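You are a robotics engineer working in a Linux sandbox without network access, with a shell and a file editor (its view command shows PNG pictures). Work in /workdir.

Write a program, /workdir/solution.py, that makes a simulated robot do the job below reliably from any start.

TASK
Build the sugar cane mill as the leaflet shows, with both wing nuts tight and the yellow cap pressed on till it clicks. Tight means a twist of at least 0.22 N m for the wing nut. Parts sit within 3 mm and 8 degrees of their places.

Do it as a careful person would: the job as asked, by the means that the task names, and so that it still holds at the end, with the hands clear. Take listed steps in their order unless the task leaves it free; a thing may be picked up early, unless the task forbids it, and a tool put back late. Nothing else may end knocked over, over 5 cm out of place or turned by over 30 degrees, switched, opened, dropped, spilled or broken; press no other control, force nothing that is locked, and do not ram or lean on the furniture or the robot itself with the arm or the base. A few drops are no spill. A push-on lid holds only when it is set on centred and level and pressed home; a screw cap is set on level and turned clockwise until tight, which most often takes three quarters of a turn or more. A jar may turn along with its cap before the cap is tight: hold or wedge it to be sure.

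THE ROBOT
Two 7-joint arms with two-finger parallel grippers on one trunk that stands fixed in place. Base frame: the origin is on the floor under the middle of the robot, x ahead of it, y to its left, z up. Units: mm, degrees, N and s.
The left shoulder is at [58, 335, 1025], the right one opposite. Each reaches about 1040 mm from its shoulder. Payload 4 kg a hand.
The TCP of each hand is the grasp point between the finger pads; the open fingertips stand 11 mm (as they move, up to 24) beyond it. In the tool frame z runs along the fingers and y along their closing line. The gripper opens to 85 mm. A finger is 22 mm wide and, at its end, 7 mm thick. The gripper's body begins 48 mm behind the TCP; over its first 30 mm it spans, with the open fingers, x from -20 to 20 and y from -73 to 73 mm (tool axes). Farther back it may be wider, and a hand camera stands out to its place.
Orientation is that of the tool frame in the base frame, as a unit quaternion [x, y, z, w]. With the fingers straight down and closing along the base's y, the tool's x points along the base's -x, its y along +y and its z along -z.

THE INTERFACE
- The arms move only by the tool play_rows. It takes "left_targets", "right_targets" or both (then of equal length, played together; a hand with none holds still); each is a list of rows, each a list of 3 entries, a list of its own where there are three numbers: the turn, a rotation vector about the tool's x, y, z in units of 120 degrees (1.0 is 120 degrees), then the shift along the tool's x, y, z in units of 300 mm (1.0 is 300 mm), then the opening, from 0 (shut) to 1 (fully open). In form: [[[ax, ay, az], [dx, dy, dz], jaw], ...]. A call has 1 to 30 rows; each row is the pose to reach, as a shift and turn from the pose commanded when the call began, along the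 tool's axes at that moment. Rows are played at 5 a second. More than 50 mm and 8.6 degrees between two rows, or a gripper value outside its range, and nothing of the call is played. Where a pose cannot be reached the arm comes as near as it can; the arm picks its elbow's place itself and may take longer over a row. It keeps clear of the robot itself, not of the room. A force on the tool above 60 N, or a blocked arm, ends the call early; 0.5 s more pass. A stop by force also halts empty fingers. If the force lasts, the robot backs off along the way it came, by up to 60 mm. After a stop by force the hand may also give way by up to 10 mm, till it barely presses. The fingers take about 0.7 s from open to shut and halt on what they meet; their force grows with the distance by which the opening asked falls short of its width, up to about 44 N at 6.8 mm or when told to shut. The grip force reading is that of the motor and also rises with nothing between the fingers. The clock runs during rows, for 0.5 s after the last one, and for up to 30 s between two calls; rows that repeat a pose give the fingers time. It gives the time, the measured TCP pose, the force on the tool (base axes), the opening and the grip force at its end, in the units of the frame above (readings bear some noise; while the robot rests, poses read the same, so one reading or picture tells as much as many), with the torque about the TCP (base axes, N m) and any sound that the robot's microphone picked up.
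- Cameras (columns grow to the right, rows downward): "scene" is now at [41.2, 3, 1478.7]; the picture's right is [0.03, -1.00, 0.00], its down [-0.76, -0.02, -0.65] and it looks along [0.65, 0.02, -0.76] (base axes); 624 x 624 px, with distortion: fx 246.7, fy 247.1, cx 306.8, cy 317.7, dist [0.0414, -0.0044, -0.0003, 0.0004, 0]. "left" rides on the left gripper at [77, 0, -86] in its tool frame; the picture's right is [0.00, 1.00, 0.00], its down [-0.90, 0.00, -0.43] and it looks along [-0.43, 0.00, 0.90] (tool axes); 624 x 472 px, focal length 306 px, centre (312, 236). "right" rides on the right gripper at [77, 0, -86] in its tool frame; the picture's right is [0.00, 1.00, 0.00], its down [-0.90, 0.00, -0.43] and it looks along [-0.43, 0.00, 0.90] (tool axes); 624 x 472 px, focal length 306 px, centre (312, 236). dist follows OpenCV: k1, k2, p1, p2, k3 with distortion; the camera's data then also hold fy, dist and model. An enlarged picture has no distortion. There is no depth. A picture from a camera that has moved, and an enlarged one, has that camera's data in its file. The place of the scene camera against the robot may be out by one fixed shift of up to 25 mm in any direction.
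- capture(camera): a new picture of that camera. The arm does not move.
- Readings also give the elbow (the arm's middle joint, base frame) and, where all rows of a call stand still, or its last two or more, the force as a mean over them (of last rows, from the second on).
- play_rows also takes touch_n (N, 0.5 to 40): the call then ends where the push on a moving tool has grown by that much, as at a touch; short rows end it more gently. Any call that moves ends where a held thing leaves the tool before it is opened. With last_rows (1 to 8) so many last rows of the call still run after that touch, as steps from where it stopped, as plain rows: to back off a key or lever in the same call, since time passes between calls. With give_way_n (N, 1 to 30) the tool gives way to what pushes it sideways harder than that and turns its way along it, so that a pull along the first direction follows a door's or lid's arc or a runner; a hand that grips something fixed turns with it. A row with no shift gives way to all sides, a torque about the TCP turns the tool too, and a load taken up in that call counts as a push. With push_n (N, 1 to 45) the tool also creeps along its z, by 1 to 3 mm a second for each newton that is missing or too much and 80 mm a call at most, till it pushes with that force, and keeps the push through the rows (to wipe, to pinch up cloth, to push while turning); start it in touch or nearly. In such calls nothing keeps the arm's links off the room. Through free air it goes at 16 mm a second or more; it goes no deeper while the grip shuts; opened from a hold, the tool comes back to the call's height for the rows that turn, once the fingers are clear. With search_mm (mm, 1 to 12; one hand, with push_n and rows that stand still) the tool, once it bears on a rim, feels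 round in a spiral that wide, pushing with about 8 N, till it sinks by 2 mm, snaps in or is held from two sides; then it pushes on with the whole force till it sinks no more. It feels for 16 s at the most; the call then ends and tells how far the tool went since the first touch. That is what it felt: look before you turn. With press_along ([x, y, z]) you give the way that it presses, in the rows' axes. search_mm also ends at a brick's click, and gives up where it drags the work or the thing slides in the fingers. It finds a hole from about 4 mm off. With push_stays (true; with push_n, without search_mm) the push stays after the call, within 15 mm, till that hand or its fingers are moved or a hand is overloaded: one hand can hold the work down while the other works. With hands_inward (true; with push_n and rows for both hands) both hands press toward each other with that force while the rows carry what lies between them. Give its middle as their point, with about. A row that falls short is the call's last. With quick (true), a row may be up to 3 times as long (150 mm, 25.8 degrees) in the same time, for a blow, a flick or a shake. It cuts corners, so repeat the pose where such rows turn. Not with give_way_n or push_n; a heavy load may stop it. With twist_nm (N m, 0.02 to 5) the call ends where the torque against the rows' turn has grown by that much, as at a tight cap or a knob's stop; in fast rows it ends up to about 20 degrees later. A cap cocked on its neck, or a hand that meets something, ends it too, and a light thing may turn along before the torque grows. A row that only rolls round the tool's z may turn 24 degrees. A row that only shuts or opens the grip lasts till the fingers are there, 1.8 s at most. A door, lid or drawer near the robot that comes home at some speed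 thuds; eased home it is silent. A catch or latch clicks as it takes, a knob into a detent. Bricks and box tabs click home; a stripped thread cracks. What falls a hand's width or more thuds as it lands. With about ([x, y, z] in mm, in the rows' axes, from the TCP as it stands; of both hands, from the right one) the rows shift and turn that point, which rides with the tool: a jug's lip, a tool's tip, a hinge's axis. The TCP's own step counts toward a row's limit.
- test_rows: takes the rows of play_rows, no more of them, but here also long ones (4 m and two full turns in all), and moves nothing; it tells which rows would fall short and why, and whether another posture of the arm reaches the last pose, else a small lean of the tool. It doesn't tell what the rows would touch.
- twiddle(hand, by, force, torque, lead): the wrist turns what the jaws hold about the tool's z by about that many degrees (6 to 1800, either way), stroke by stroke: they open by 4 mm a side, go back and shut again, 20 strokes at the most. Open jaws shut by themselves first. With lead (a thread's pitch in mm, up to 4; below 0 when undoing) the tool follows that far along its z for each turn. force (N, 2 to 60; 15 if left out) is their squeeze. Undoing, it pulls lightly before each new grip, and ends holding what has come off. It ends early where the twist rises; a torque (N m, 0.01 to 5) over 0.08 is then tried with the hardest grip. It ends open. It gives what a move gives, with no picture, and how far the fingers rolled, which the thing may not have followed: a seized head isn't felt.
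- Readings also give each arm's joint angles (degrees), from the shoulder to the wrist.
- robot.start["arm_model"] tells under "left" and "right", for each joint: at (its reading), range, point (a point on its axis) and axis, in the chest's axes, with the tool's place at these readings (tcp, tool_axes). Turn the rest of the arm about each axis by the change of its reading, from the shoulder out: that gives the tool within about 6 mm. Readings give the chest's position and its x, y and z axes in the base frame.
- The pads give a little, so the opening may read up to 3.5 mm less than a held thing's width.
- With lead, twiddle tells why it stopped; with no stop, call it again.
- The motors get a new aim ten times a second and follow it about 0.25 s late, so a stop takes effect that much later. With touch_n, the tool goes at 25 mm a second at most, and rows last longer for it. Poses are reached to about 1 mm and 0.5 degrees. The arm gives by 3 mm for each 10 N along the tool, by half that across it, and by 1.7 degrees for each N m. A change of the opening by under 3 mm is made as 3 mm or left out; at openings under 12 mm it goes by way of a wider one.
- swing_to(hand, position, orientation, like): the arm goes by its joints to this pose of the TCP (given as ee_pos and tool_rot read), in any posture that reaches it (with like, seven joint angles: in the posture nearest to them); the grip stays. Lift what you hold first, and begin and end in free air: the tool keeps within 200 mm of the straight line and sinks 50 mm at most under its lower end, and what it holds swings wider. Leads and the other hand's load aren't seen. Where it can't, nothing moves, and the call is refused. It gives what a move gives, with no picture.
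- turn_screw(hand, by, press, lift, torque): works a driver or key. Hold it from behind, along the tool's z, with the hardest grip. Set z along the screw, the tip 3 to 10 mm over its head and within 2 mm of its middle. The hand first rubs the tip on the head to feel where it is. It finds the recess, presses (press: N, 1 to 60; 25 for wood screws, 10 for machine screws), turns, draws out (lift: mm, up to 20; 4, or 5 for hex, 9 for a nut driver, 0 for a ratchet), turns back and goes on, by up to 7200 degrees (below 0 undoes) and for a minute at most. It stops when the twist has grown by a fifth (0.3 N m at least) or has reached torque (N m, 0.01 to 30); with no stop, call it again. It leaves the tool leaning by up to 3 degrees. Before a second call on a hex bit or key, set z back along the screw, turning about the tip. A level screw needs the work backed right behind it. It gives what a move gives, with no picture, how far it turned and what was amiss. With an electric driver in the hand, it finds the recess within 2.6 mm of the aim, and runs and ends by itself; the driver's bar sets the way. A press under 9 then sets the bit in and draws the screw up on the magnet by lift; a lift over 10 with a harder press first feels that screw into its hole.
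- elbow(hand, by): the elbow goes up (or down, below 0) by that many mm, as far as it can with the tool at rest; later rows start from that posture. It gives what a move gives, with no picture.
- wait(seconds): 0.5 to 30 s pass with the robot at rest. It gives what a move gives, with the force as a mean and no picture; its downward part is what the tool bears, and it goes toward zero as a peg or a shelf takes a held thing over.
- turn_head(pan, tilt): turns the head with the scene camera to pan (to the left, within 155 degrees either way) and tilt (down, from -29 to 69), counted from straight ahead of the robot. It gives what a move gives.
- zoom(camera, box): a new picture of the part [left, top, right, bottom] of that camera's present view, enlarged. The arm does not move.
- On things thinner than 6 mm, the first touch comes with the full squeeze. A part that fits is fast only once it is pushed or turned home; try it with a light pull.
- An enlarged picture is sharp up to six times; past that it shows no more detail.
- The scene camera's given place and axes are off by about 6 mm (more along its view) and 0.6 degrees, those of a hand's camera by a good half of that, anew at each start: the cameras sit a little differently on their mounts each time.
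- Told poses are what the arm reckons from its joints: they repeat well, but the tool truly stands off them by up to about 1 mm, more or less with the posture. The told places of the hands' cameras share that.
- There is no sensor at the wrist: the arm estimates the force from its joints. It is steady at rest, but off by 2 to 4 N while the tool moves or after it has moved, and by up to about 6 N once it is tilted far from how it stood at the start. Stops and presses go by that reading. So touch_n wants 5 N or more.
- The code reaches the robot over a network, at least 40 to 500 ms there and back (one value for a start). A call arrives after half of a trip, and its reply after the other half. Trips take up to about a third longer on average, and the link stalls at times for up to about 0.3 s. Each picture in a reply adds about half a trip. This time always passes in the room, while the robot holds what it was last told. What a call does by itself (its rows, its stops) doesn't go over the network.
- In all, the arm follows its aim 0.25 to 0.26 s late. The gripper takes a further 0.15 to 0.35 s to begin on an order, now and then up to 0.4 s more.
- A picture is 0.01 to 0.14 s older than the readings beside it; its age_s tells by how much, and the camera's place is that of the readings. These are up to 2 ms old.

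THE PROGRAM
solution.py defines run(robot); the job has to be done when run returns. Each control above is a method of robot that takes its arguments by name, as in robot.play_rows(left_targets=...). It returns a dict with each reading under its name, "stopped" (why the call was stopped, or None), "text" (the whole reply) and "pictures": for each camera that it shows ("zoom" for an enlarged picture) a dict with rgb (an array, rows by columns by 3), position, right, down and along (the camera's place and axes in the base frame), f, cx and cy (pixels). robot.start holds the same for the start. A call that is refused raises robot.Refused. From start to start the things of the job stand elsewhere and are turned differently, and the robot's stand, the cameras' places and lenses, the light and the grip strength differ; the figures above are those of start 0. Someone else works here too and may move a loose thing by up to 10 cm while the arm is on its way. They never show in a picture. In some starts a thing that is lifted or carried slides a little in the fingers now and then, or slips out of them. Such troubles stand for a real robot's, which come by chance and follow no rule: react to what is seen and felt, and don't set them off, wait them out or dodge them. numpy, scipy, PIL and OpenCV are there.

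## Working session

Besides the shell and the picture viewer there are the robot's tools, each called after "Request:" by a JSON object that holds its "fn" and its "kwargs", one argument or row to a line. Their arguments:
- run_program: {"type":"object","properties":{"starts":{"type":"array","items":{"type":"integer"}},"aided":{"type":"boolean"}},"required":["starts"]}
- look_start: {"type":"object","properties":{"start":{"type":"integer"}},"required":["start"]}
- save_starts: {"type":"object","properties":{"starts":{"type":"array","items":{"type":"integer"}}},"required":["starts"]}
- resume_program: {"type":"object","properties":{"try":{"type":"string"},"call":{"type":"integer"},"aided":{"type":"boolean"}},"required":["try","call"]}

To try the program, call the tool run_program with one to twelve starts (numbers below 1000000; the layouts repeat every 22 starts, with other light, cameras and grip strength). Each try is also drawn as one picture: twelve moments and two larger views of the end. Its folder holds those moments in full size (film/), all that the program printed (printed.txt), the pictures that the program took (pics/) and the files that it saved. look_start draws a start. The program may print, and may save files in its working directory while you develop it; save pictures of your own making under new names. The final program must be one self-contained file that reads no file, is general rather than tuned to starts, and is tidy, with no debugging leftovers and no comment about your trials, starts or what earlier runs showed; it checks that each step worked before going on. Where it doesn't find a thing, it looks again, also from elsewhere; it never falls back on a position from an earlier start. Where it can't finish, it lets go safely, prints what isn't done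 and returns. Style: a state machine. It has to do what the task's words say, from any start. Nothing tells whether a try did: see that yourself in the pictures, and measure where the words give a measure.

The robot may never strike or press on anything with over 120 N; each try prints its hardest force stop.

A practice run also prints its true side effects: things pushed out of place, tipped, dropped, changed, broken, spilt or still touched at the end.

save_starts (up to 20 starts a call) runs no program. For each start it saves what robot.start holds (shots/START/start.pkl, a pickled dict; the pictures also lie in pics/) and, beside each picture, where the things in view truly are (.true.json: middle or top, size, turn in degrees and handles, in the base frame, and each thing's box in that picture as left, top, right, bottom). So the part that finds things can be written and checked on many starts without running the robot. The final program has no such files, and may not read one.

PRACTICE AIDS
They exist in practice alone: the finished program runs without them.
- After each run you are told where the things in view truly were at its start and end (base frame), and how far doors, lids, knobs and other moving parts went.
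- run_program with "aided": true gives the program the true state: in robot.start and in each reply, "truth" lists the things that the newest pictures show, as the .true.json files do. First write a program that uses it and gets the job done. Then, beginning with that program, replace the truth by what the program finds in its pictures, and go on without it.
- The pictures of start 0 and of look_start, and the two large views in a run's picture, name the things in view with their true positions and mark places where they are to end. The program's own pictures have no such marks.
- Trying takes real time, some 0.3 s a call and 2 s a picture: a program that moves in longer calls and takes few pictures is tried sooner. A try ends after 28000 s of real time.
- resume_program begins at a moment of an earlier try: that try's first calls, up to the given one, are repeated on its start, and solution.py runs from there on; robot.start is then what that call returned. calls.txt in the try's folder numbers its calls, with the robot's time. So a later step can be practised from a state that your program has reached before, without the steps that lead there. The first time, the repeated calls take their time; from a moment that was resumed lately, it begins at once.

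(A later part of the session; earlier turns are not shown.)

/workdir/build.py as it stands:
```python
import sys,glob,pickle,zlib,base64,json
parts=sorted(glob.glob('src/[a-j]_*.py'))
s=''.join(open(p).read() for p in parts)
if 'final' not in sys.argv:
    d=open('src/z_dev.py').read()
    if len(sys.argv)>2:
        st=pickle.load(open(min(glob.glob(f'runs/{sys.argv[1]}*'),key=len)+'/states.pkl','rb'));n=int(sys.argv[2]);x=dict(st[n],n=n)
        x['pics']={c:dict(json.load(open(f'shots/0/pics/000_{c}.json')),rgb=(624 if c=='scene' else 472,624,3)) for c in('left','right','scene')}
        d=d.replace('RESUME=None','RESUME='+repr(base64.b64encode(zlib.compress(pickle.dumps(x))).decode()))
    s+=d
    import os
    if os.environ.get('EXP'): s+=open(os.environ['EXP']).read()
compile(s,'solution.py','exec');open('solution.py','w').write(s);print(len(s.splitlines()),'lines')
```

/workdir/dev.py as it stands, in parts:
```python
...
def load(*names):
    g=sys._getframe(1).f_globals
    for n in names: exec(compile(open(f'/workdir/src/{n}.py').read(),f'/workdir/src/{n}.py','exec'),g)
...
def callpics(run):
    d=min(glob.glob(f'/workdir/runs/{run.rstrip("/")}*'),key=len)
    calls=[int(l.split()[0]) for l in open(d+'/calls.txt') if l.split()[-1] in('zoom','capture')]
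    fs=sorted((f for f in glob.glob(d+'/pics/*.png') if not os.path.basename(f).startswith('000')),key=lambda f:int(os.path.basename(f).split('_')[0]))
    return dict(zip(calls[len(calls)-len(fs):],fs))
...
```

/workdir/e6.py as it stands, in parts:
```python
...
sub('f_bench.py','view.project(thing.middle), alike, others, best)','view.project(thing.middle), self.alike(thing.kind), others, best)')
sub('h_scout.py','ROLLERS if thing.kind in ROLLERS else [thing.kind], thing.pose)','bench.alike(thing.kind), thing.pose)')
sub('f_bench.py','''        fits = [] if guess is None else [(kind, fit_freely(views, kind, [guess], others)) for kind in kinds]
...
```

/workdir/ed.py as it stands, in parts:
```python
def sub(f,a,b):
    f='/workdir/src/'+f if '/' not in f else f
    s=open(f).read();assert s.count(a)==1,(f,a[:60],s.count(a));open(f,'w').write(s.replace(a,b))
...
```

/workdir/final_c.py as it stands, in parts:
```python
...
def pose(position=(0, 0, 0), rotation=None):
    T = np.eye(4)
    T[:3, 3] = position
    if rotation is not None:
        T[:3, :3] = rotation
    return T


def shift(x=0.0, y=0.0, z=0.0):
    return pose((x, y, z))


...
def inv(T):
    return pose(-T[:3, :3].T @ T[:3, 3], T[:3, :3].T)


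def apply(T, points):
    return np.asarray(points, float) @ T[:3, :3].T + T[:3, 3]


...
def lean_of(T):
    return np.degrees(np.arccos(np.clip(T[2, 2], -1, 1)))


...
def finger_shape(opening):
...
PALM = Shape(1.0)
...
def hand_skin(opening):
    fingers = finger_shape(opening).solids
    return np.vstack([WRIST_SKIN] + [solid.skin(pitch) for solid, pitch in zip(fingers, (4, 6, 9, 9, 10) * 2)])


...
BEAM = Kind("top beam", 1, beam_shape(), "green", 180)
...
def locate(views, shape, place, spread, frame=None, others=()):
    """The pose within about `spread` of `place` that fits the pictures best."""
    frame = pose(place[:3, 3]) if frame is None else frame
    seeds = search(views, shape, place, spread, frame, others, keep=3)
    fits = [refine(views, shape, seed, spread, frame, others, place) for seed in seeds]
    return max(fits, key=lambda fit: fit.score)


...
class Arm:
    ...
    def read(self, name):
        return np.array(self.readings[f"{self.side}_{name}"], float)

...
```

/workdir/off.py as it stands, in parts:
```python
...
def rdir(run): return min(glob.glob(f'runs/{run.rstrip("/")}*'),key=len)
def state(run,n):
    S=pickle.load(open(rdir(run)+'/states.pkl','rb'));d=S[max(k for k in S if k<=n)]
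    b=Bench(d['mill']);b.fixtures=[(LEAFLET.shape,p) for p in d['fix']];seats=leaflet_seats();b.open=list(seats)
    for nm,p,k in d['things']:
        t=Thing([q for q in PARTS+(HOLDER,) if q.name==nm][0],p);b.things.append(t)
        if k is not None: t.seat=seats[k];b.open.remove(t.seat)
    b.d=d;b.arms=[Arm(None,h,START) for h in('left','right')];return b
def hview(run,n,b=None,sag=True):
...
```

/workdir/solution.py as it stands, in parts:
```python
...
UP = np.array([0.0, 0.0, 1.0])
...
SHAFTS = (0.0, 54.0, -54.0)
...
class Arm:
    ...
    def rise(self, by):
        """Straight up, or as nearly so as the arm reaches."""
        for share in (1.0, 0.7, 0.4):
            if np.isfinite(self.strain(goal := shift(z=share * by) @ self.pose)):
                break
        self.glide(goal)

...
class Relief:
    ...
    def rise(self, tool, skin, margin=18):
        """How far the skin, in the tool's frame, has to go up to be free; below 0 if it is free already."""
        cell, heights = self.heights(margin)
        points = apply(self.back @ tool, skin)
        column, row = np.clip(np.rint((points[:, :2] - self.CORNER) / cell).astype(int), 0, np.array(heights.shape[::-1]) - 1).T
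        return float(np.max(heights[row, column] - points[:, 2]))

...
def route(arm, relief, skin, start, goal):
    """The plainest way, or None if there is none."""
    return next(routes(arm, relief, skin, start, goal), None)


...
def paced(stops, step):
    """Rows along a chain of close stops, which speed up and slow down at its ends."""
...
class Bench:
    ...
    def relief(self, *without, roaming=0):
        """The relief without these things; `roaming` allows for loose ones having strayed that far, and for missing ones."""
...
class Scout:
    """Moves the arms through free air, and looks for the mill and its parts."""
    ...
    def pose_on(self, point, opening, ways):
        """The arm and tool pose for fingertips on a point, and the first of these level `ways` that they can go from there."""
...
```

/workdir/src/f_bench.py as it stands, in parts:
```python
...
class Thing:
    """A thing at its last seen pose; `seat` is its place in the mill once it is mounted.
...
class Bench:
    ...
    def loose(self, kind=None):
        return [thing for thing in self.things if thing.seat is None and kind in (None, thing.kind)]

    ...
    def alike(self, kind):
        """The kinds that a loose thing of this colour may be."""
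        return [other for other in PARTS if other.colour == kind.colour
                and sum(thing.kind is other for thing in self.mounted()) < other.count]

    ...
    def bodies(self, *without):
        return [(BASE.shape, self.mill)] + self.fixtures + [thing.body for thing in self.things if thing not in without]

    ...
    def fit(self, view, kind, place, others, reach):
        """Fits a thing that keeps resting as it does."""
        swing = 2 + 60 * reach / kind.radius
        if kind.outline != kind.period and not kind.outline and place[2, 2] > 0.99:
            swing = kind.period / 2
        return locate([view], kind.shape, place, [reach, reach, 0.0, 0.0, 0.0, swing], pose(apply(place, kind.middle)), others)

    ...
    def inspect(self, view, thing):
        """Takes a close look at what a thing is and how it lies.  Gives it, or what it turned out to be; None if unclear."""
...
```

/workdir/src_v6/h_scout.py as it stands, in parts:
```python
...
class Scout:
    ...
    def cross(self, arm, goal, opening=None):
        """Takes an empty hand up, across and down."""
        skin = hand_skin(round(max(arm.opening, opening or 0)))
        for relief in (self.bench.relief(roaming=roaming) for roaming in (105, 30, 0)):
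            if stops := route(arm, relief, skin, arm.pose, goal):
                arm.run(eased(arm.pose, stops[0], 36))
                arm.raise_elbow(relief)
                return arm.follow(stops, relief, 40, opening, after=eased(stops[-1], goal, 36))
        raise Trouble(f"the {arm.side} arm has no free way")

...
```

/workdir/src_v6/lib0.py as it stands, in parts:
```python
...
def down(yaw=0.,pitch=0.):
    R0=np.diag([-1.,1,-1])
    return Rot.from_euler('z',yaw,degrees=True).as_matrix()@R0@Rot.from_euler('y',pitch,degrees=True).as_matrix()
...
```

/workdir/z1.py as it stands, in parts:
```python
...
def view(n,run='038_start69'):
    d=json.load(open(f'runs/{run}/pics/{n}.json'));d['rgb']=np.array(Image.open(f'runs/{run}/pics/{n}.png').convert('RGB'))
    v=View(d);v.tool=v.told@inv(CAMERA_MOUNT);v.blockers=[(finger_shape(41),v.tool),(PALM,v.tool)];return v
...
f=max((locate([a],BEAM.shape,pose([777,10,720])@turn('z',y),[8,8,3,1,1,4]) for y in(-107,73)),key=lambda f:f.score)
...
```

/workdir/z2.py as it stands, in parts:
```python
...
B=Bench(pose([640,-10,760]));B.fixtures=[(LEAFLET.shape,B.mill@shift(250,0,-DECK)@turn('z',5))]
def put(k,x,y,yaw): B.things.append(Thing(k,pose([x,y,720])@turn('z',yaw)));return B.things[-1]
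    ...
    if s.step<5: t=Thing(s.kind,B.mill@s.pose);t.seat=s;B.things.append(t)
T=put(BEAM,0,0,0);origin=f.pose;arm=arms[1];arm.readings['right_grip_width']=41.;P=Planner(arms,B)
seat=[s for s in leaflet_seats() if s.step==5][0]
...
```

```bash
cd /workdir && sed -n 128,250p src/f_bench.py; grep -n "^BEAM\|def beam_shape" -A8 src/b_models.py | head -40; sed -n 228,262p src/b_models.py
```

```text
    def fit(self, view, kind, place, others, reach):
        """Fits a thing that keeps resting as it does."""
        swing = 2 + 60 * reach / kind.radius
        if kind.outline != kind.period and not kind.outline and place[2, 2] > 0.99:
            swing = kind.period / 2
        return locate([view], kind.shape, place, [reach, reach, 0.0, 0.0, 0.0, swing], pose(apply(place, kind.middle)), others)

    def identify(self, view, maps, pixel, kinds, others, best=60.0):
        """Which of these kinds, in which pose, makes the patch of colour at this pixel; None if none beats `best`."""
        guesses = [(score + 0.1 * (rest[2, 2] > 0.99), kind, place) for kind in kinds for rest in kind.rests
                   for score, place in match(view, maps, kind, rest, pixel, self.level, 0.6 * kind.radius)]
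        guesses.sort(key=lambda guess: -guess[0])
        found = None
        for score, kind, place in guesses[:6]:
            if score > max(0.4, guesses[0][0] - 0.25) and self.holds(apply(place, kind.middle)):
                fit = self.fit(view, kind, place, others, 3.0)
                evidence = fit.evidence * (1.25 if place[2, 2] > 0.99 else 1.0)
                if fit.score > 0.66 and evidence > best:
                    best, found = evidence, Thing(kind, fit.pose)
        return found

    def confirm(self, view, maps, thing):
        """Whether a thing is still where it was; its pose is brought up to date."""
        colour, place = slide(view, maps, thing.kind, thing.pose, 10)
        guesses = [(place, 3)] * bool(colour > 0.6) + [(thing.pose, 8)]
        best = Fit(None, 0.0, 0)
        for place, reach in guesses:
            if best.score < 0.72:
                best = max(best, self.fit(view, thing.kind, place, self.bodies(thing), reach), key=lambda fit: fit.score)
        clear = best.score > (0.55 if colour > 0.6 else 0.62)
        if clear:
            thing.pose = best.pose
        return clear or colour > 0.7

    def review(self, view):
        """Checks the things that stand in view, and forgets those that have gone."""
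        maps = self.maps(view, self.bodies(*self.loose()))
        for thing in self.loose():
            if not self.astray(thing) and self.share_seen(view, thing) > 0.6 and not self.confirm(view, maps, thing):
                self.forget(thing)

    def scan(self, view):
        """Looks for the missing things on the bench's top, and for the guide in the holder."""
        self.review(view)
        for colour in COLOURS:
            tried = []
            while kinds := [kind for kind in self.missing() if kind.colour == colour]:
                maps = self.maps(view, self.bodies())
                least = min(kind.patch for kind in kinds)
                for pixel, _ in blobs(view, maps[colour], self.level + 15, least)[:8]:
                    if all(np.linalg.norm(pixel - other) > 6 for other in tried):
                        tried.append(pixel)
                        if thing := self.identify(view, maps, pixel, kinds, self.bodies()):
                            self.things.append(thing)
                            break
                else:
                    break
        for holder in self.loose(HOLDER) if GUIDE in self.missing() else ():
            fit = self.fit(view, GUIDE, holder.pose @ HOLDER_SLOT, self.bodies(), 3.0)
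            if fit.score > 0.62 and fit.evidence > 40:
                self.things.append(Thing(GUIDE, fit.pose))

    def inspect(self, view, thing):
        """Takes a close look at what a thing is and how it lies.  Gives it, or what it turned out to be; None if unclear."""
        others, alike = self.bodies(thing), self.alike(thing.kind)
        fits = {kind: self.fit(view, kind, thing.pose, others, 2.0) for kind in (alike if thing.kind in ROLLERS else [thing.kind])}
        kind, fit = max(fits.items(), key=lambda entry: entry[1].score)
        best = max(fit.evidence * (1.3 if thing.pose[2, 2] > 0.99 else 1.05), 60.0)
        other = self.identify(view, self.maps(view, others), view.project(thing.middle), alike, others, best)
        if other or kind is not thing.kind:
            self.things.remove(thing)
            return self.add(other or Thing(kind, fit.pose))
        thing.pose = fit.pose
        return thing if fit.score > 0.55 else None

    def spots(self, views, maps, kind):
        """Where patches of a kind's colour in two views meet: the point and those views' numbers, the largest patches first."""
        patches = [(k, pixel, area) for k, view in enumerate(views)
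                   for pixel, area in blobs(view, maps[k][kind.colour], self.level + DECK, 0.6 * kind.patch)[:5]]
        pairs = [(min(a[2], b[2]) * np.linalg.norm(views[a[0]].eye - views[b[0]].eye), a, b)
                 for a, b in itertools.combinations(patches, 2) if a[0] != b[0]]
        found = []
        for _, (i, first, _), (j, second, _) in sorted(pairs, key=lambda pair: -pair[0]):
            point, miss = crossing([views[i], views[j]], [first, second])
            if (miss < 2 + 0.15 * kind.radius and -10 < point[2] - self.level < 220 and self.holds(point)
                    and all(np.linalg.norm(point - other) > 0.6 * kind.radius for other, _ in found)):
                found.append((point, (i, j)))
        return found[:3]

    def admit(self, fits):
        """Takes the best of these (kind, fit) pairs as a thing, if it is good enough and rests on something."""
        relief = self.relief()
        for kind, fit in sorted(fits, key=lambda entry: -entry[1].evidence):
            thing = Thing(kind, fit.pose)
            height = thing.points[:, 2].min() - self.level
            if fit.score > 0.6 and fit.evidence > 80 and height > -5 and relief.rise(fit.pose, kind.skin, 4) > -7:
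                gap = min(height, height - DECK, key=abs)
                thing.pose = shift(z=-gap * (abs(gap) < 3 or height < 0)) @ thing.pose
                return self.add(thing)
        return None

    def trace(self, views, kinds, guess=None):
        """Looks in several views for one thing of these kinds, all of one colour, wherever and however it has fallen."""
        others = self.bodies()
        maps = [self.maps(view, others, on_top=True) for view in views]
        fits = [(kind, fit_freely(views, kind, [guess.pose], others)) for kind in kinds] if guess else []
        for point, pair in self.spots(views, maps, min(kinds, key=lambda kind: kind.patch)):
            for kind in kinds if not guess or math.dist(point, apply(guess.pose, guess.kind.centre)) < 30 else ():
                guesses = outline_matches([views[k] for k in pair], [maps[k] for k in pair], kind, point)
                fits.append((kind, fit_freely(views, kind, guesses, others)))
        return self.admit(fits)

    def sweep(self, views, lost):
        """Looks by its edges alone for a thing that shows no colour of its own: under its last place, or on the bench near it."""
        kind, others = lost.kind, self.bodies()
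        under = [shift(z=-drop) @ lost.pose for drop in np.arange(0, max(lost.middle[2] - self.level, 1), 10)]
        places = [pose([*lost.middle[:2] + (x, y), self.level]) @ turn("z", angle) @ rest
                  for rest in (kind.rests if kind is GUIDE else ())
                  for angle in range(0, 180 if abs(rest[2, 2]) > 0.99 else 360, 60)
                  for x in (-85, 0, 85) for y in (-85, 0, 85)]
        fits = [locate(views, kind.shape, place, [45, 45, 0, 0, 0, 32], pose(apply(place, kind.middle)), others)
                for place in places]
        beside = [fit.pose for fit in sorted(fits, key=lambda fit: -fit.evidence)[:4]]
75:BEAM_SEAT, BEAM_TOP, STUD_TOP, PITCH = 80.0, 96.0, 105.0, 1.25
76-HOLDER_HOLES, HOLDER_SLOT = (-97.3, -22.6, 52.0), shift(110, 0, 4) @ turn("z", 90)
77-
78-
79-def base_shape():
80-    shape = Shape(1.0, "green")
81-    shape.block(corners(-60.2, 60.2, -143, 143, -DECK, 0))
82-    shape.block(corners(-58, 58, -168, 168, -DECK, -DECK + 9))
83-    shape.block(corners(-84, -60, -85, -55, -3, 0))
--
139:def beam_shape():
140-    shape = Shape(3.0, "green")
141-    shape.prism(rounded(136, 21, 11), 0, 16, 1.2, 1.2)
142-    shape.pitch = 1.0
143-    for x in SHAFTS + POSTS:
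144-        for z in (0, 16):
145-            shape.ring(7.6 if x in SHAFTS else 4.7, z, shift(x))
146-    return shape
147-
--
257:BEAM = Kind("top beam", 1, beam_shape(), "green", 180)
258-NUT = Kind("wing nut", 2, nut_shape(), "brass", 180)
259-NUT.rests.append(shift(z=9) @ turn("x", 90))
260-GEAR = Kind("gear", 3, gear_shape(), "red", 90, 30)
261-CRANK = Kind("crank", 1, crank_shape(), "black", 360)
262-CAP = Kind("cap", 1, cap_shape(), "brass", 0)
263-HOLDER = Kind("holder", 1, holder_shape(), "wood", 360, 180, may_fall=False)
264-LEAFLET = Kind("leaflet", 1, leaflet_shape(), None, 360, may_fall=False)
            key = round(lean / 12), round(side % (period or 360) / 20) % round((period or 360) / 20)
            found.setdefault(key, shift(z=-offset) @ turn("y", lean) @ turn("z", -side))
    return list(found.values())


class Kind:
    """A kind of thing.  It repeats every `period` degrees about its z (0: round), its outline every `outline`."""

    def __init__(self, name, count, shape, colour, period, outline=None, may_fall=True):
        self.name, self.count, self.shape, self.colour, self.period = name, count, shape, colour, period
        self.outline = period if outline is None else outline
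        self.rests = resting_poses(shape, self.outline) if may_fall else [np.eye(4)]
        self.hull = Solid(shape.hull_points())
        low, high = self.hull.points.min(0), self.hull.points.max(0)
        self.middle, self.radius, self.height = (low + high) / 2, np.linalg.norm(high - low) / 2, high[2]
        coloured = [solid for solid in shape.solids if solid.colour == colour]
        self.patch = 0.1 * sum(solid.volume for solid in coloured) ** (2 / 3) + 60
        self.centre = np.average([solid.centre for solid in coloured], 0, [solid.volume for solid in coloured])

    def skin(self):
        return self.shape.skin(6.0)


BASE = Kind("base", 1, base_shape(), "green", 360, may_fall=False)
BUSH = Kind("bush", 3, bush_shape(), "brass", 0)
LONG_ROLLER = Kind("long roller", 1, roller_shape(142.2, 10), "wood", 90, 0)
SHORT_ROLLER = Kind("short roller", 2, roller_shape(124), "wood", 90, 0)
GUIDE = Kind("cane guide", 1, guide_shape(), "pale", 180)
BEAM = Kind("top beam", 1, beam_shape(), "green", 180)
NUT = Kind("wing nut", 2, nut_shape(), "brass", 180)
NUT.rests.append(shift(z=9) @ turn("x", 90))
GEAR = Kind("gear", 3, gear_shape(), "red", 90, 30)
CRANK = Kind("crank", 1, crank_shape(), "black", 360)
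CAP = Kind("cap", 1, cap_shape(), "brass", 0)
```

View /workdir/runs/038_start69/pics/231_right.png

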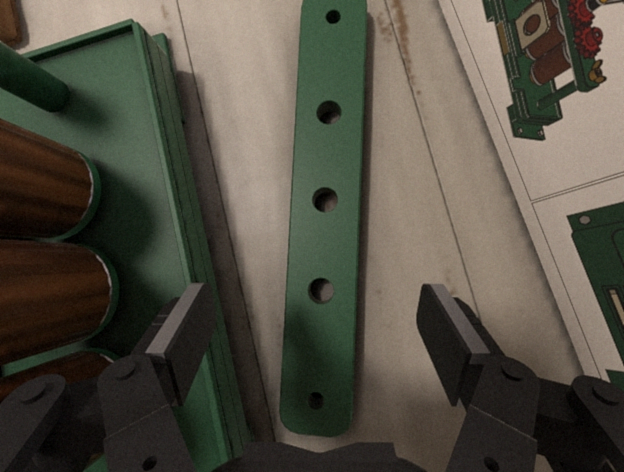

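```bash
cd /workdir && cat > z4.py <<'E'
exec(open('z2.py').read().split("T=put(BEAM")[0])
v=view('231_right');v.blockers=[(finger_shape(82),v.tool),(PALM,v.tool)]
B.fixtures=[]
for d in (0,54,-54,62,-62,25,-25,108):
    T=Thing(BEAM,f.pose@shift(d));B.things.append(T);others=B.bodies(T)
    g=B.fit(v,BEAM,T.pose,others,2.0)
    r=B.inspect(v,T)
    print(d,'fit %.2f n%d ev%.0f'%(g.score,g.count,g.evidence),'->',r and (inv(f.pose)@r.pose)[:3,3].round(1))
    B.things=[t for t in B.things if t.kind is not BEAM]
E
python z4.py; sed -n 1,163p src/d_colour.py | grep -n "def match" -A32
```

```text
0.8287991618368158 [780.7001502   10.90994692 720.13712292] [ 36.9   5.4  55.1 168.3   2.1  45.8] tool lean 30.784083070983765 [763.76152528 -46.38650639 749.336151  ] [699.63941909 -71.51379429 947.31400737]
0 fit 0.76 n529 ev163 -> [-0.5  0.4 -0. ]
54 fit 0.63 n461 ev83 -> [-0.5  0.4 -0.1]
-54 fit 0.62 n459 ev77 -> [-54.5   0.7  -0. ]
62 fit 0.51 n435 ev25 -> [-0.5  0.4 -0.1]
-62 fit 0.53 n454 ev34 -> [-0.5  0.4 -0.1]
25 fit 0.48 n501 ev13 -> None
-25 fit 0.49 n501 ev18 -> [-0.5  0.4 -0.1]
108 fit 0.52 n385 ev25 -> None
90:def match(view, maps, kind, rest, pixel, level, reach):
91-    """The best matches of a kind that rests so on that level, near a pixel: one for each way round that it may lie."""
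92-    middle = apply(rest, kind.middle)
93-    place = pose(view.ground(pixel, level + middle[2]) - middle) @ rest
94-    upright = abs(rest[2, 2]) > 0.99
95-    period = kind.outline if upright else 360
96-    step = min(30.0, 900 / kind.radius, period / 3 or 1)
97-
98-    def best_of(place, angles, reach):
99-        return max((slide(view, maps, kind, spun(kind, place, angle), reach) for angle in angles), key=lambda m: m[0])
100-
101-    best = best_of(place, np.arange(0, period or 1, step), reach)
102-    while period and best[0] > 0.2 and step * kind.radius > 100:
103-        step /= 2
104-        best = best_of(best[1], (-step, 0, step), 8)
105-    others = [180] if not upright else np.arange(period, kind.period, period) if period else []
106-    return [best] + [best_of(best[1], [angle], reach) for angle in others]
107-
108-
109-def blobs(view, values, level, least):
110-    """The patches of a colour map with at least that area in square mm: their middle pixels and areas, largest first."""
111-    _, _, stats, middles = cv2.connectedComponentsWithStats(np.uint8(values > 0.5))
112-    found = [(pixel, area / view.scale(view.ground(pixel, level)) ** 2)
113-             for pixel, area in zip(middles[1:], stats[1:, cv2.CC_STAT_AREA]) if area >= 12]
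114-    return sorted((blob for blob in found if blob[1] >= least), key=lambda blob: -blob[1])
115-
116-
117-def crossing(views, pixels):
118-    """The point nearest to the rays of these pixels, one in each view, and how far the rays miss it."""
119-    rays = [unit(view.ground(pixel, view.eye[2] - 100) - view.eye) for view, pixel in zip(views, pixels)]
120-    across = [np.eye(3) - np.outer(ray, ray) for ray in rays]
121-    point = np.linalg.solve(sum(across) + 1e-9 * np.eye(3), sum(flat @ view.eye for flat, view in zip(across, views)))
122-    return point, max(np.linalg.norm(flat @ (point - view.eye)) for flat, view in zip(across, views))
--
127:    def matched(place):
128-        slid = [slide(view, colours, kind, place, 0.25 * kind.radius) for view, colours in zip(views, maps)]
129-        centre, _ = crossing(views, [view.project(apply(there, kind.centre)) for view, (_, there) in zip(views, slid)])
130-        return sum(score for score, _ in slid), pose(centre - apply(place, kind.centre)) @ place
131-
132-    def improved(best, step=12.0):
133-        while kind.radius * step > 250:
134-            frame = pose(apply(best[1], kind.centre))
135-            turned = (moved(best[1], frame, sign * step * axis) for axis in np.eye(6)[3:] for sign in (1, -1))
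136-            best, step = max(best, *map(matched, turned), key=lambda entry: entry[0]), 0.6 * step
137-        return best
138-
139-    turns = [turn("z", 137.5 * k) @ turn("y", np.degrees(np.arccos(1 - k / 40))) @ turn("z", spin)
140-             for k in range(81) for spin in range(0, kind.outline or 1, 30)]
141-    found = sorted((matched(pose(point - apply(turned, kind.centre)) @ turned) for turned in turns), key=lambda entry: -entry[0])
142-    return [(improved(entry) if kind.outline > 90 else entry)[1] for entry in found[:32]]
143-
144-
145-def fit_freely(views, kind, guesses, others, reach=4.0):
146-    """The best fit near any of these poses.  One that lies nearly as the kind rests on a level is taken to do so."""
147-    def near(place, spread):
148-        return locate(views, kind.shape, place, spread, place @ pose(kind.middle), others)
149-
150-    points = kind.hull.points - kind.middle
151-    swings = np.array([min(240 * reach / np.linalg.norm(np.delete(points, axis, 1), axis=1).max(), 16) for axis in range(3)])
152-    swings[2] *= bool(kind.period)
153-    fits = sorted((near(place, np.r_[reach, reach, reach, swings]) for place in guesses), key=lambda fit: -fit.evidence)
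154-    swings = np.r_[swings[:2] / 2, 45 if kind.period and not kind.outline else swings[2] / 2]
155-    best = max((near(fit.pose, np.r_[2.5, 2.5, 2.5, swings]) for fit in fits[:4]), key=lambda fit: fit.evidence)
156-    frame = pose(apply(best.pose, kind.middle))
157-    spins = range(0, 360, kind.outline) if kind.outline else [-bearing(best.pose[2, :3]) + half for half in (0, 180)]
158-    up = max((best.pose[:3, :3] @ (rest @ turn("z", spin))[2, :3] for rest in kind.rests for spin in spins), key=lambda up: up[2])
159-    if up[2] > 0.985:
```

```bash
cd /workdir && python - <<'E'
from ed import *
sub('f_bench.py','''        others, alike = self.bodies(thing), self.alike(thing.kind)
        fits = {kind''','''        others, alike = self.bodies(thing), self.alike(thing.kind)
        if thing.kind is BEAM:
            thing.pose = self.align(view, thing.pose, others)
        fits = {kind''')
sub('f_bench.py','''    def identify(self,''','''    def align(self, view, place, others):
        """The beam's pose, which also fits passably one hole farther on, and so is sought along its length."""
        frame = place @ pose(BEAM.middle)
        fits = [locate([view], BEAM.shape, place @ shift(x), [20, 2, 0, 0, 0, 1.5], frame, others) for x in range(-72, 73, 36)]
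        best, here = max(fits, key=lambda fit: fit.score), self.fit(view, BEAM, place, others, 2.0)
        return best.pose if best.score > max(here.score + 0.05, 0.6) else place

    def identify(self,''')
sub('h_scout.py','''        """Takes an empty hand up, across and down."""
        skin = hand_skin(round(max(arm.opening, opening or 0)))
''','''        """Takes an empty hand up, across and down; its fingers may open or shut on the way."""
        widths = np.linspace(arm.opening, arm.opening if opening is None else opening, 3)
        skin = np.vstack([hand_skin(width) for width in set(map(round, widths))])
''')
E
grep -n "APPROACH" -A8 runs/034_start50/log.txt | grep -B9 -A1 "plan top beam" | cut -c1-140 | tail -14; grep -n "def callpics" -A10 dev.py
cat > z5.py <<'E'
from off import *
import time
n=0
for d in sorted(glob.glob('runs/03[2-6]_start*')):
    run=d[5:]
    try: L=open(d+'/log.txt').read().splitlines()
    except: continue
    k=next((i for i,l in enumerate(L) if 'GRASP top beam' in l),None)
    if k is None: continue
    g=int(L[k].split()[0]);cp=callpics(run);c=max(x for x in cp if x<=g)
    try: b=state(run,g);v=hview(run,c,b)
    except Exception as e: print(run,'skip',e);continue
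    T0=b.loose(BEAM)[0];p0=T0.pose.copy();b.things.remove(T0);base=list(b.things);out=[];t0=time.time()
    for off in (0,54,-54,25,-25,70,-70):
        T=Thing(BEAM,p0@shift(off));b.things=base+[T];r=b.inspect(v,T)
        out.append('--' if not r else '%.0f'%np.linalg.norm(r.middle-apply(p0,BEAM.middle)))
    print(run,round(lean_of(p0)),' '.join(out),'%.1fs'%((time.time()-t0)/7),flush=True)
E
python z4.py; python z5.py
```

```text
28:def callpics(run):
29-    d=min(glob.glob(f'/workdir/runs/{run.rstrip("/")}*'),key=len)
30-    calls=[int(l.split()[0]) for l in open(d+'/calls.txt') if l.split()[-1] in('zoom','capture')]
31-    fs=sorted((f for f in glob.glob(d+'/pics/*.png') if not os.path.basename(f).startswith('000')),key=lambda f:int(os.path.basename(f).split('_')[0]))
32-    return dict(zip(calls[len(calls)-len(fs):],fs))
33-def show(run,ns,cols=3,size=(500,380),out='/tmp/a.png'):
34-    P=callpics(run);ims=[]
35-    for n in ns:
36-        im=np.ascontiguousarray((255*(pic(P[n])['rgb']/255.)**0.7).astype(np.uint8));cv2.putText(im,str(n),(5,25),0,0.9,(255,255,0),2);ims.append(im)
37-    tile(ims,out,cols,size)
0.8287991618368158 [780.7001502   10.90994692 720.13712292] [ 36.9   5.4  55.1 168.3   2.1  45.8] tool lean 30.784083070983765 [763.76152528 -46.38650639 749.336151  ] [699.63941909 -71.51379429 947.31400737]
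0 fit 0.76 n529 ev163 -> [-0.5  0.4 -0. ]
54 fit 0.63 n461 ev83 -> [-0.5  0.4 -0. ]
-54 fit 0.62 n459 ev77 -> [-0.5  0.4 -0. ]
62 fit 0.51 n435 ev25 -> [-0.5  0.4 -0. ]
-62 fit 0.53 n454 ev34 -> [-0.5  0.4 -0. ]
25 fit 0.48 n501 ev13 -> [-0.5  0.4 -0. ]
-25 fit 0.49 n501 ev18 -> [-0.5  0.4 -0. ]
108 fit 0.52 n385 ev25 -> [-0.5  0.4 -0.1]
032_start46 0 0 0 0 0 0 0 0 3.7s
032_start48 0 0 0 0 0 0 0 0 4.1s
032_start49 0 0 0 0 0 0 0 0 4.4s
032_start51 0 0 0 0 0 0 0 0 3.8s
032_start52 0 0 0 0 0 0 0 0 3.9s
032_start54 0 0 0 0 0 0 0 0 4.2s
032_start58 0 0 0 0 0 0 0 0 4.2s
032_start60 0 0 0 0 0 0 0 0 4.8s
034_start21 0 0 0 0 0 0 0 0 4.5s
034_start50 0 0 0 0 0 0 0 0 3.6s
034_start62 0 0 0 0 0 0 0 0 3.7s
036_start13 0 0 0 0 0 0 0 0 3.8s
036_start19 0 0 0 0 0 0 0 0 3.5s
036_start3 0 0 0 0 0 0 0 0 3.5s
036_start6 0 0 0 0 0 0 0 0 3.6s
```

```bash
cd /workdir && python build.py final && cp solution.py final_d.py && rm -rf src_v7 && cp -r src src_v7 && awk 'length>132' solution.py | wc -l && diff final_c.py final_d.py
```

```text
2643 lines
0
1418a1419,1425
>     def align(self, view, place, others):
>         """The beam's pose, which also fits passably one hole farther on, and so is sought along its length."""
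>         frame = place @ pose(BEAM.middle)
>         fits = [locate([view], BEAM.shape, place @ shift(x), [20, 2, 0, 0, 0, 1.5], frame, others) for x in range(-72, 73, 36)]
>         best, here = max(fits, key=lambda fit: fit.score), self.fit(view, BEAM, place, others, 2.0)
>         return best.pose if best.score > max(here.score + 0.05, 0.6) else place
> 
1476a1484,1485
>         if thing.kind is BEAM:
>             thing.pose = self.align(view, thing.pose, others)
1862,1863c1871,1873
<         """Takes an empty hand up, across and down."""
<         skin = hand_skin(round(max(arm.opening, opening or 0)))
---
>         """Takes an empty hand up, across and down; its fingers may open or shut on the way."""
>         widths = np.linspace(arm.opening, arm.opening if opening is None else opening, 3)
>         skin = np.vstack([hand_skin(width) for width in set(map(round, widths))])
```

Request:
{"fn": "run_program", "kwargs": {
  "starts": [69,74]
}}

```text
start 69: the program ran to its end; ended at 1507 s after 550 calls; force stops 0; side effects: none; picture: runs/040_start69/film.png
truly, at the start (base frame, mm): brass bush middle [765.0, 327.0, 729.0], turned -133.0 degrees; short roller middle [690.0, 267.0, 782.0], turned 160.0 degrees; red gear wheel middle [512.0, 1.0, 731.0], turned 38.0 degrees; brass bush middle [483.0, -248.0, 729.0], turned -123.0 degrees; long drive roller middle [659.0, 451.0, 796.0], turned 27.0 degrees; red gear wheel middle [710.0, -351.0, 731.0], turned -12.0 degrees; brass bush middle [511.0, -134.0, 729.0], turned 68.0 degrees; short roller middle [689.0, 358.0, 782.0], turned -61.0 degrees; red gear wheel middle [583.0, -392.0, 731.0], turned -17.0 degrees; cane guide middle [546.0, 203.0, 759.0], turned 3.0 degrees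; top beam middle [777.0, 10.0, 728.0], turned -107.0 degrees; mill crank middle [584.0, -260.0, 755.0], turned 167.0 degrees; wing nut middle [501.0, 85.0, 730.0], turned -116.0 degrees; wing nut middle [517.0, 483.0, 730.0], turned -50.0 degrees; yellow shaft cap middle [845.0, -316.0, 728.0], turned 22.0 degrees; wooden roller holder middle [541.0, 313.0, 731.0], turned -87.0 degrees
truly, at the end (base frame, mm): short roller middle [641.0, -64.0, 816.0], turned -75.0 degrees; red gear wheel middle [641.0, 45.0, 867.0], turned 16.0 degrees; long drive roller middle [641.0, -10.0, 829.0], turned 0.0 degrees; red gear wheel middle [641.0, -64.0, 867.0], turned 15.0 degrees; short roller middle [641.0, 44.0, 815.0], turned -74.0 degrees; red gear wheel middle [641.0, -9.0, 867.0], turned 0.0 degrees; cane guide middle [598.0, 17.0, 795.0], turned 90.0 degrees; top beam middle [640.0, -10.0, 848.0], turned -90.0 degrees; mill crank middle [685.0, -9.0, 911.0], turned 0.0 degrees; wing nut middle [640.0, -126.0, 866.0], turned -152.0 degrees; wing nut middle [640.0, 106.0, 866.0], turned -81.0 degrees; yellow shaft cap middle [641.0, -9.0, 904.0], turned 51.0 degrees; pan support middle [590.0, 870.0, 742.0], turned -94.0 degrees; wooden roller holder middle [536.0, 314.0, 731.0], turned -89.0 degrees
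Trying again: stopped in row 11 (left hand): the held thing left the tool; the commanded pose is now the measured one.
Trying again: stopped in row 7 (left hand): the held thing left the tool; the commanded pose is now the measured one.
Trying again: stopped in row 5 (right hand): the held thing left the tool; the commanded pose is now the measured one.

start 74: the program ran to its end; ended at 1208 s after 527 calls; force stops 0; side effects: none; picture: runs/040_start74/film.png
truly, at the start (base frame, mm): brass bush middle [736.0, 23.0, 729.0], turned 13.0 degrees; short roller middle [675.0, 217.0, 782.0], turned 64.0 degrees; red gear wheel middle [762.0, -452.0, 731.0], turned -37.0 degrees; brass bush middle [689.0, -326.0, 729.0], turned 103.0 degrees; long drive roller middle [574.0, 556.0, 796.0], turned 176.0 degrees; red gear wheel middle [492.0, -274.0, 731.0], turned -49.0 degrees; brass bush middle [745.0, -297.0, 729.0], turned -110.0 degrees; short roller middle [465.0, 314.0, 782.0], turned -102.0 degrees; red gear wheel middle [687.0, -220.0, 731.0], turned 92.0 degrees; cane guide middle [550.0, 257.0, 759.0], turned 0.0 degrees; top beam middle [527.0, -36.0, 728.0], turned 97.0 degrees; mill crank middle [714.0, -97.0, 755.0], turned 83.0 degrees; wing nut middle [780.0, 81.0, 730.0], turned 93.0 degrees; wing nut middle [642.0, 325.0, 730.0], turned -126.0 degrees; yellow shaft cap middle [633.0, -379.0, 728.0], turned -166.0 degrees; wooden roller holder middle [550.0, 367.0, 731.0], turned -90.0 degrees
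truly, at the end (base frame, mm): short roller middle [640.0, -14.0, 815.0], turned 105.0 degrees; red gear wheel middle [640.0, 39.0, 867.0], turned 0.0 degrees; long drive roller middle [640.0, 39.0, 829.0], turned -180.0 degrees; red gear wheel middle [639.0, -15.0, 867.0], turned -76.0 degrees; short roller middle [640.0, 94.0, 815.0], turned -75.0 degrees; red gear wheel middle [639.0, 94.0, 867.0], turned 105.0 degrees; cane guide middle [598.0, 67.0, 795.0], turned 90.0 degrees; top beam middle [640.0, 39.0, 848.0], turned 90.0 degrees; mill crank middle [684.0, 39.0, 911.0], turned 0.0 degrees; wing nut middle [640.0, -76.0, 866.0], turned 31.0 degrees; wing nut middle [640.0, 156.0, 866.0], turned 171.0 degrees; yellow shaft cap middle [640.0, 39.0, 904.0], turned -152.0 degrees; wooden roller holder middle [550.0, 367.0, 731.0], turned -90.0 degrees
Trying again: stopped in row 6 (right hand): the held thing left the tool; the commanded pose is now the measured one.
```

```bash
cd /workdir && cat > z6.py <<'E'
from off import *
rng=np.random.default_rng(0);res={'old':[0,0,0],'new':[0,0,0]}
for run in ['032_start46','032_start48','032_start49','032_start51','032_start52','032_start54','032_start58','032_start60','034_start50','034_start62','034_start21']:
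    S=pickle.load(open(rdir(run)+'/states.pkl','rb'));b=state(run,sorted(S)[2]);sc=Scout.__new__(Scout);sc.arms=b.arms;sc.bench=b
    true=b.relief()
    for y in SHAFTS:
      for arm in b.arms:
        home=b.d['homes'][b.arms.index(arm)];arm.pose=home;sc.arms=[arm]
        a=rng.uniform(0,6.3)
        try: _,tool,_=sc.pose_on(apply(b.mill,[11*np.cos(a),y+11*np.sin(a),9]),0,(0*UP,))
        except Trouble: continue
        goal=shift(z=12)@tool
        for name,skin in(('old',hand_skin(85)),('new',np.vstack([hand_skin(w) for w in(85,42,0)]))):
            stops=next(filter(None,(route(arm,b.relief(roaming=r),skin,home,goal) for r in(105,30,0))),None)
            res[name][0]+=1
            if not stops: res[name][1]+=1;continue
            res[name][2]+=max(true.rise(s,hand_skin(0),2) for s in paced(stops,8))>-3
print('moves, no route, shut fingers within 3 mm of something:',res)
E
python z6.py; cmp solution.py final_d.py
```

```text
moves, no route, shut fingers within 3 mm of something: {'old': [63, 0, 3], 'new': [63, 1, 0]}
```

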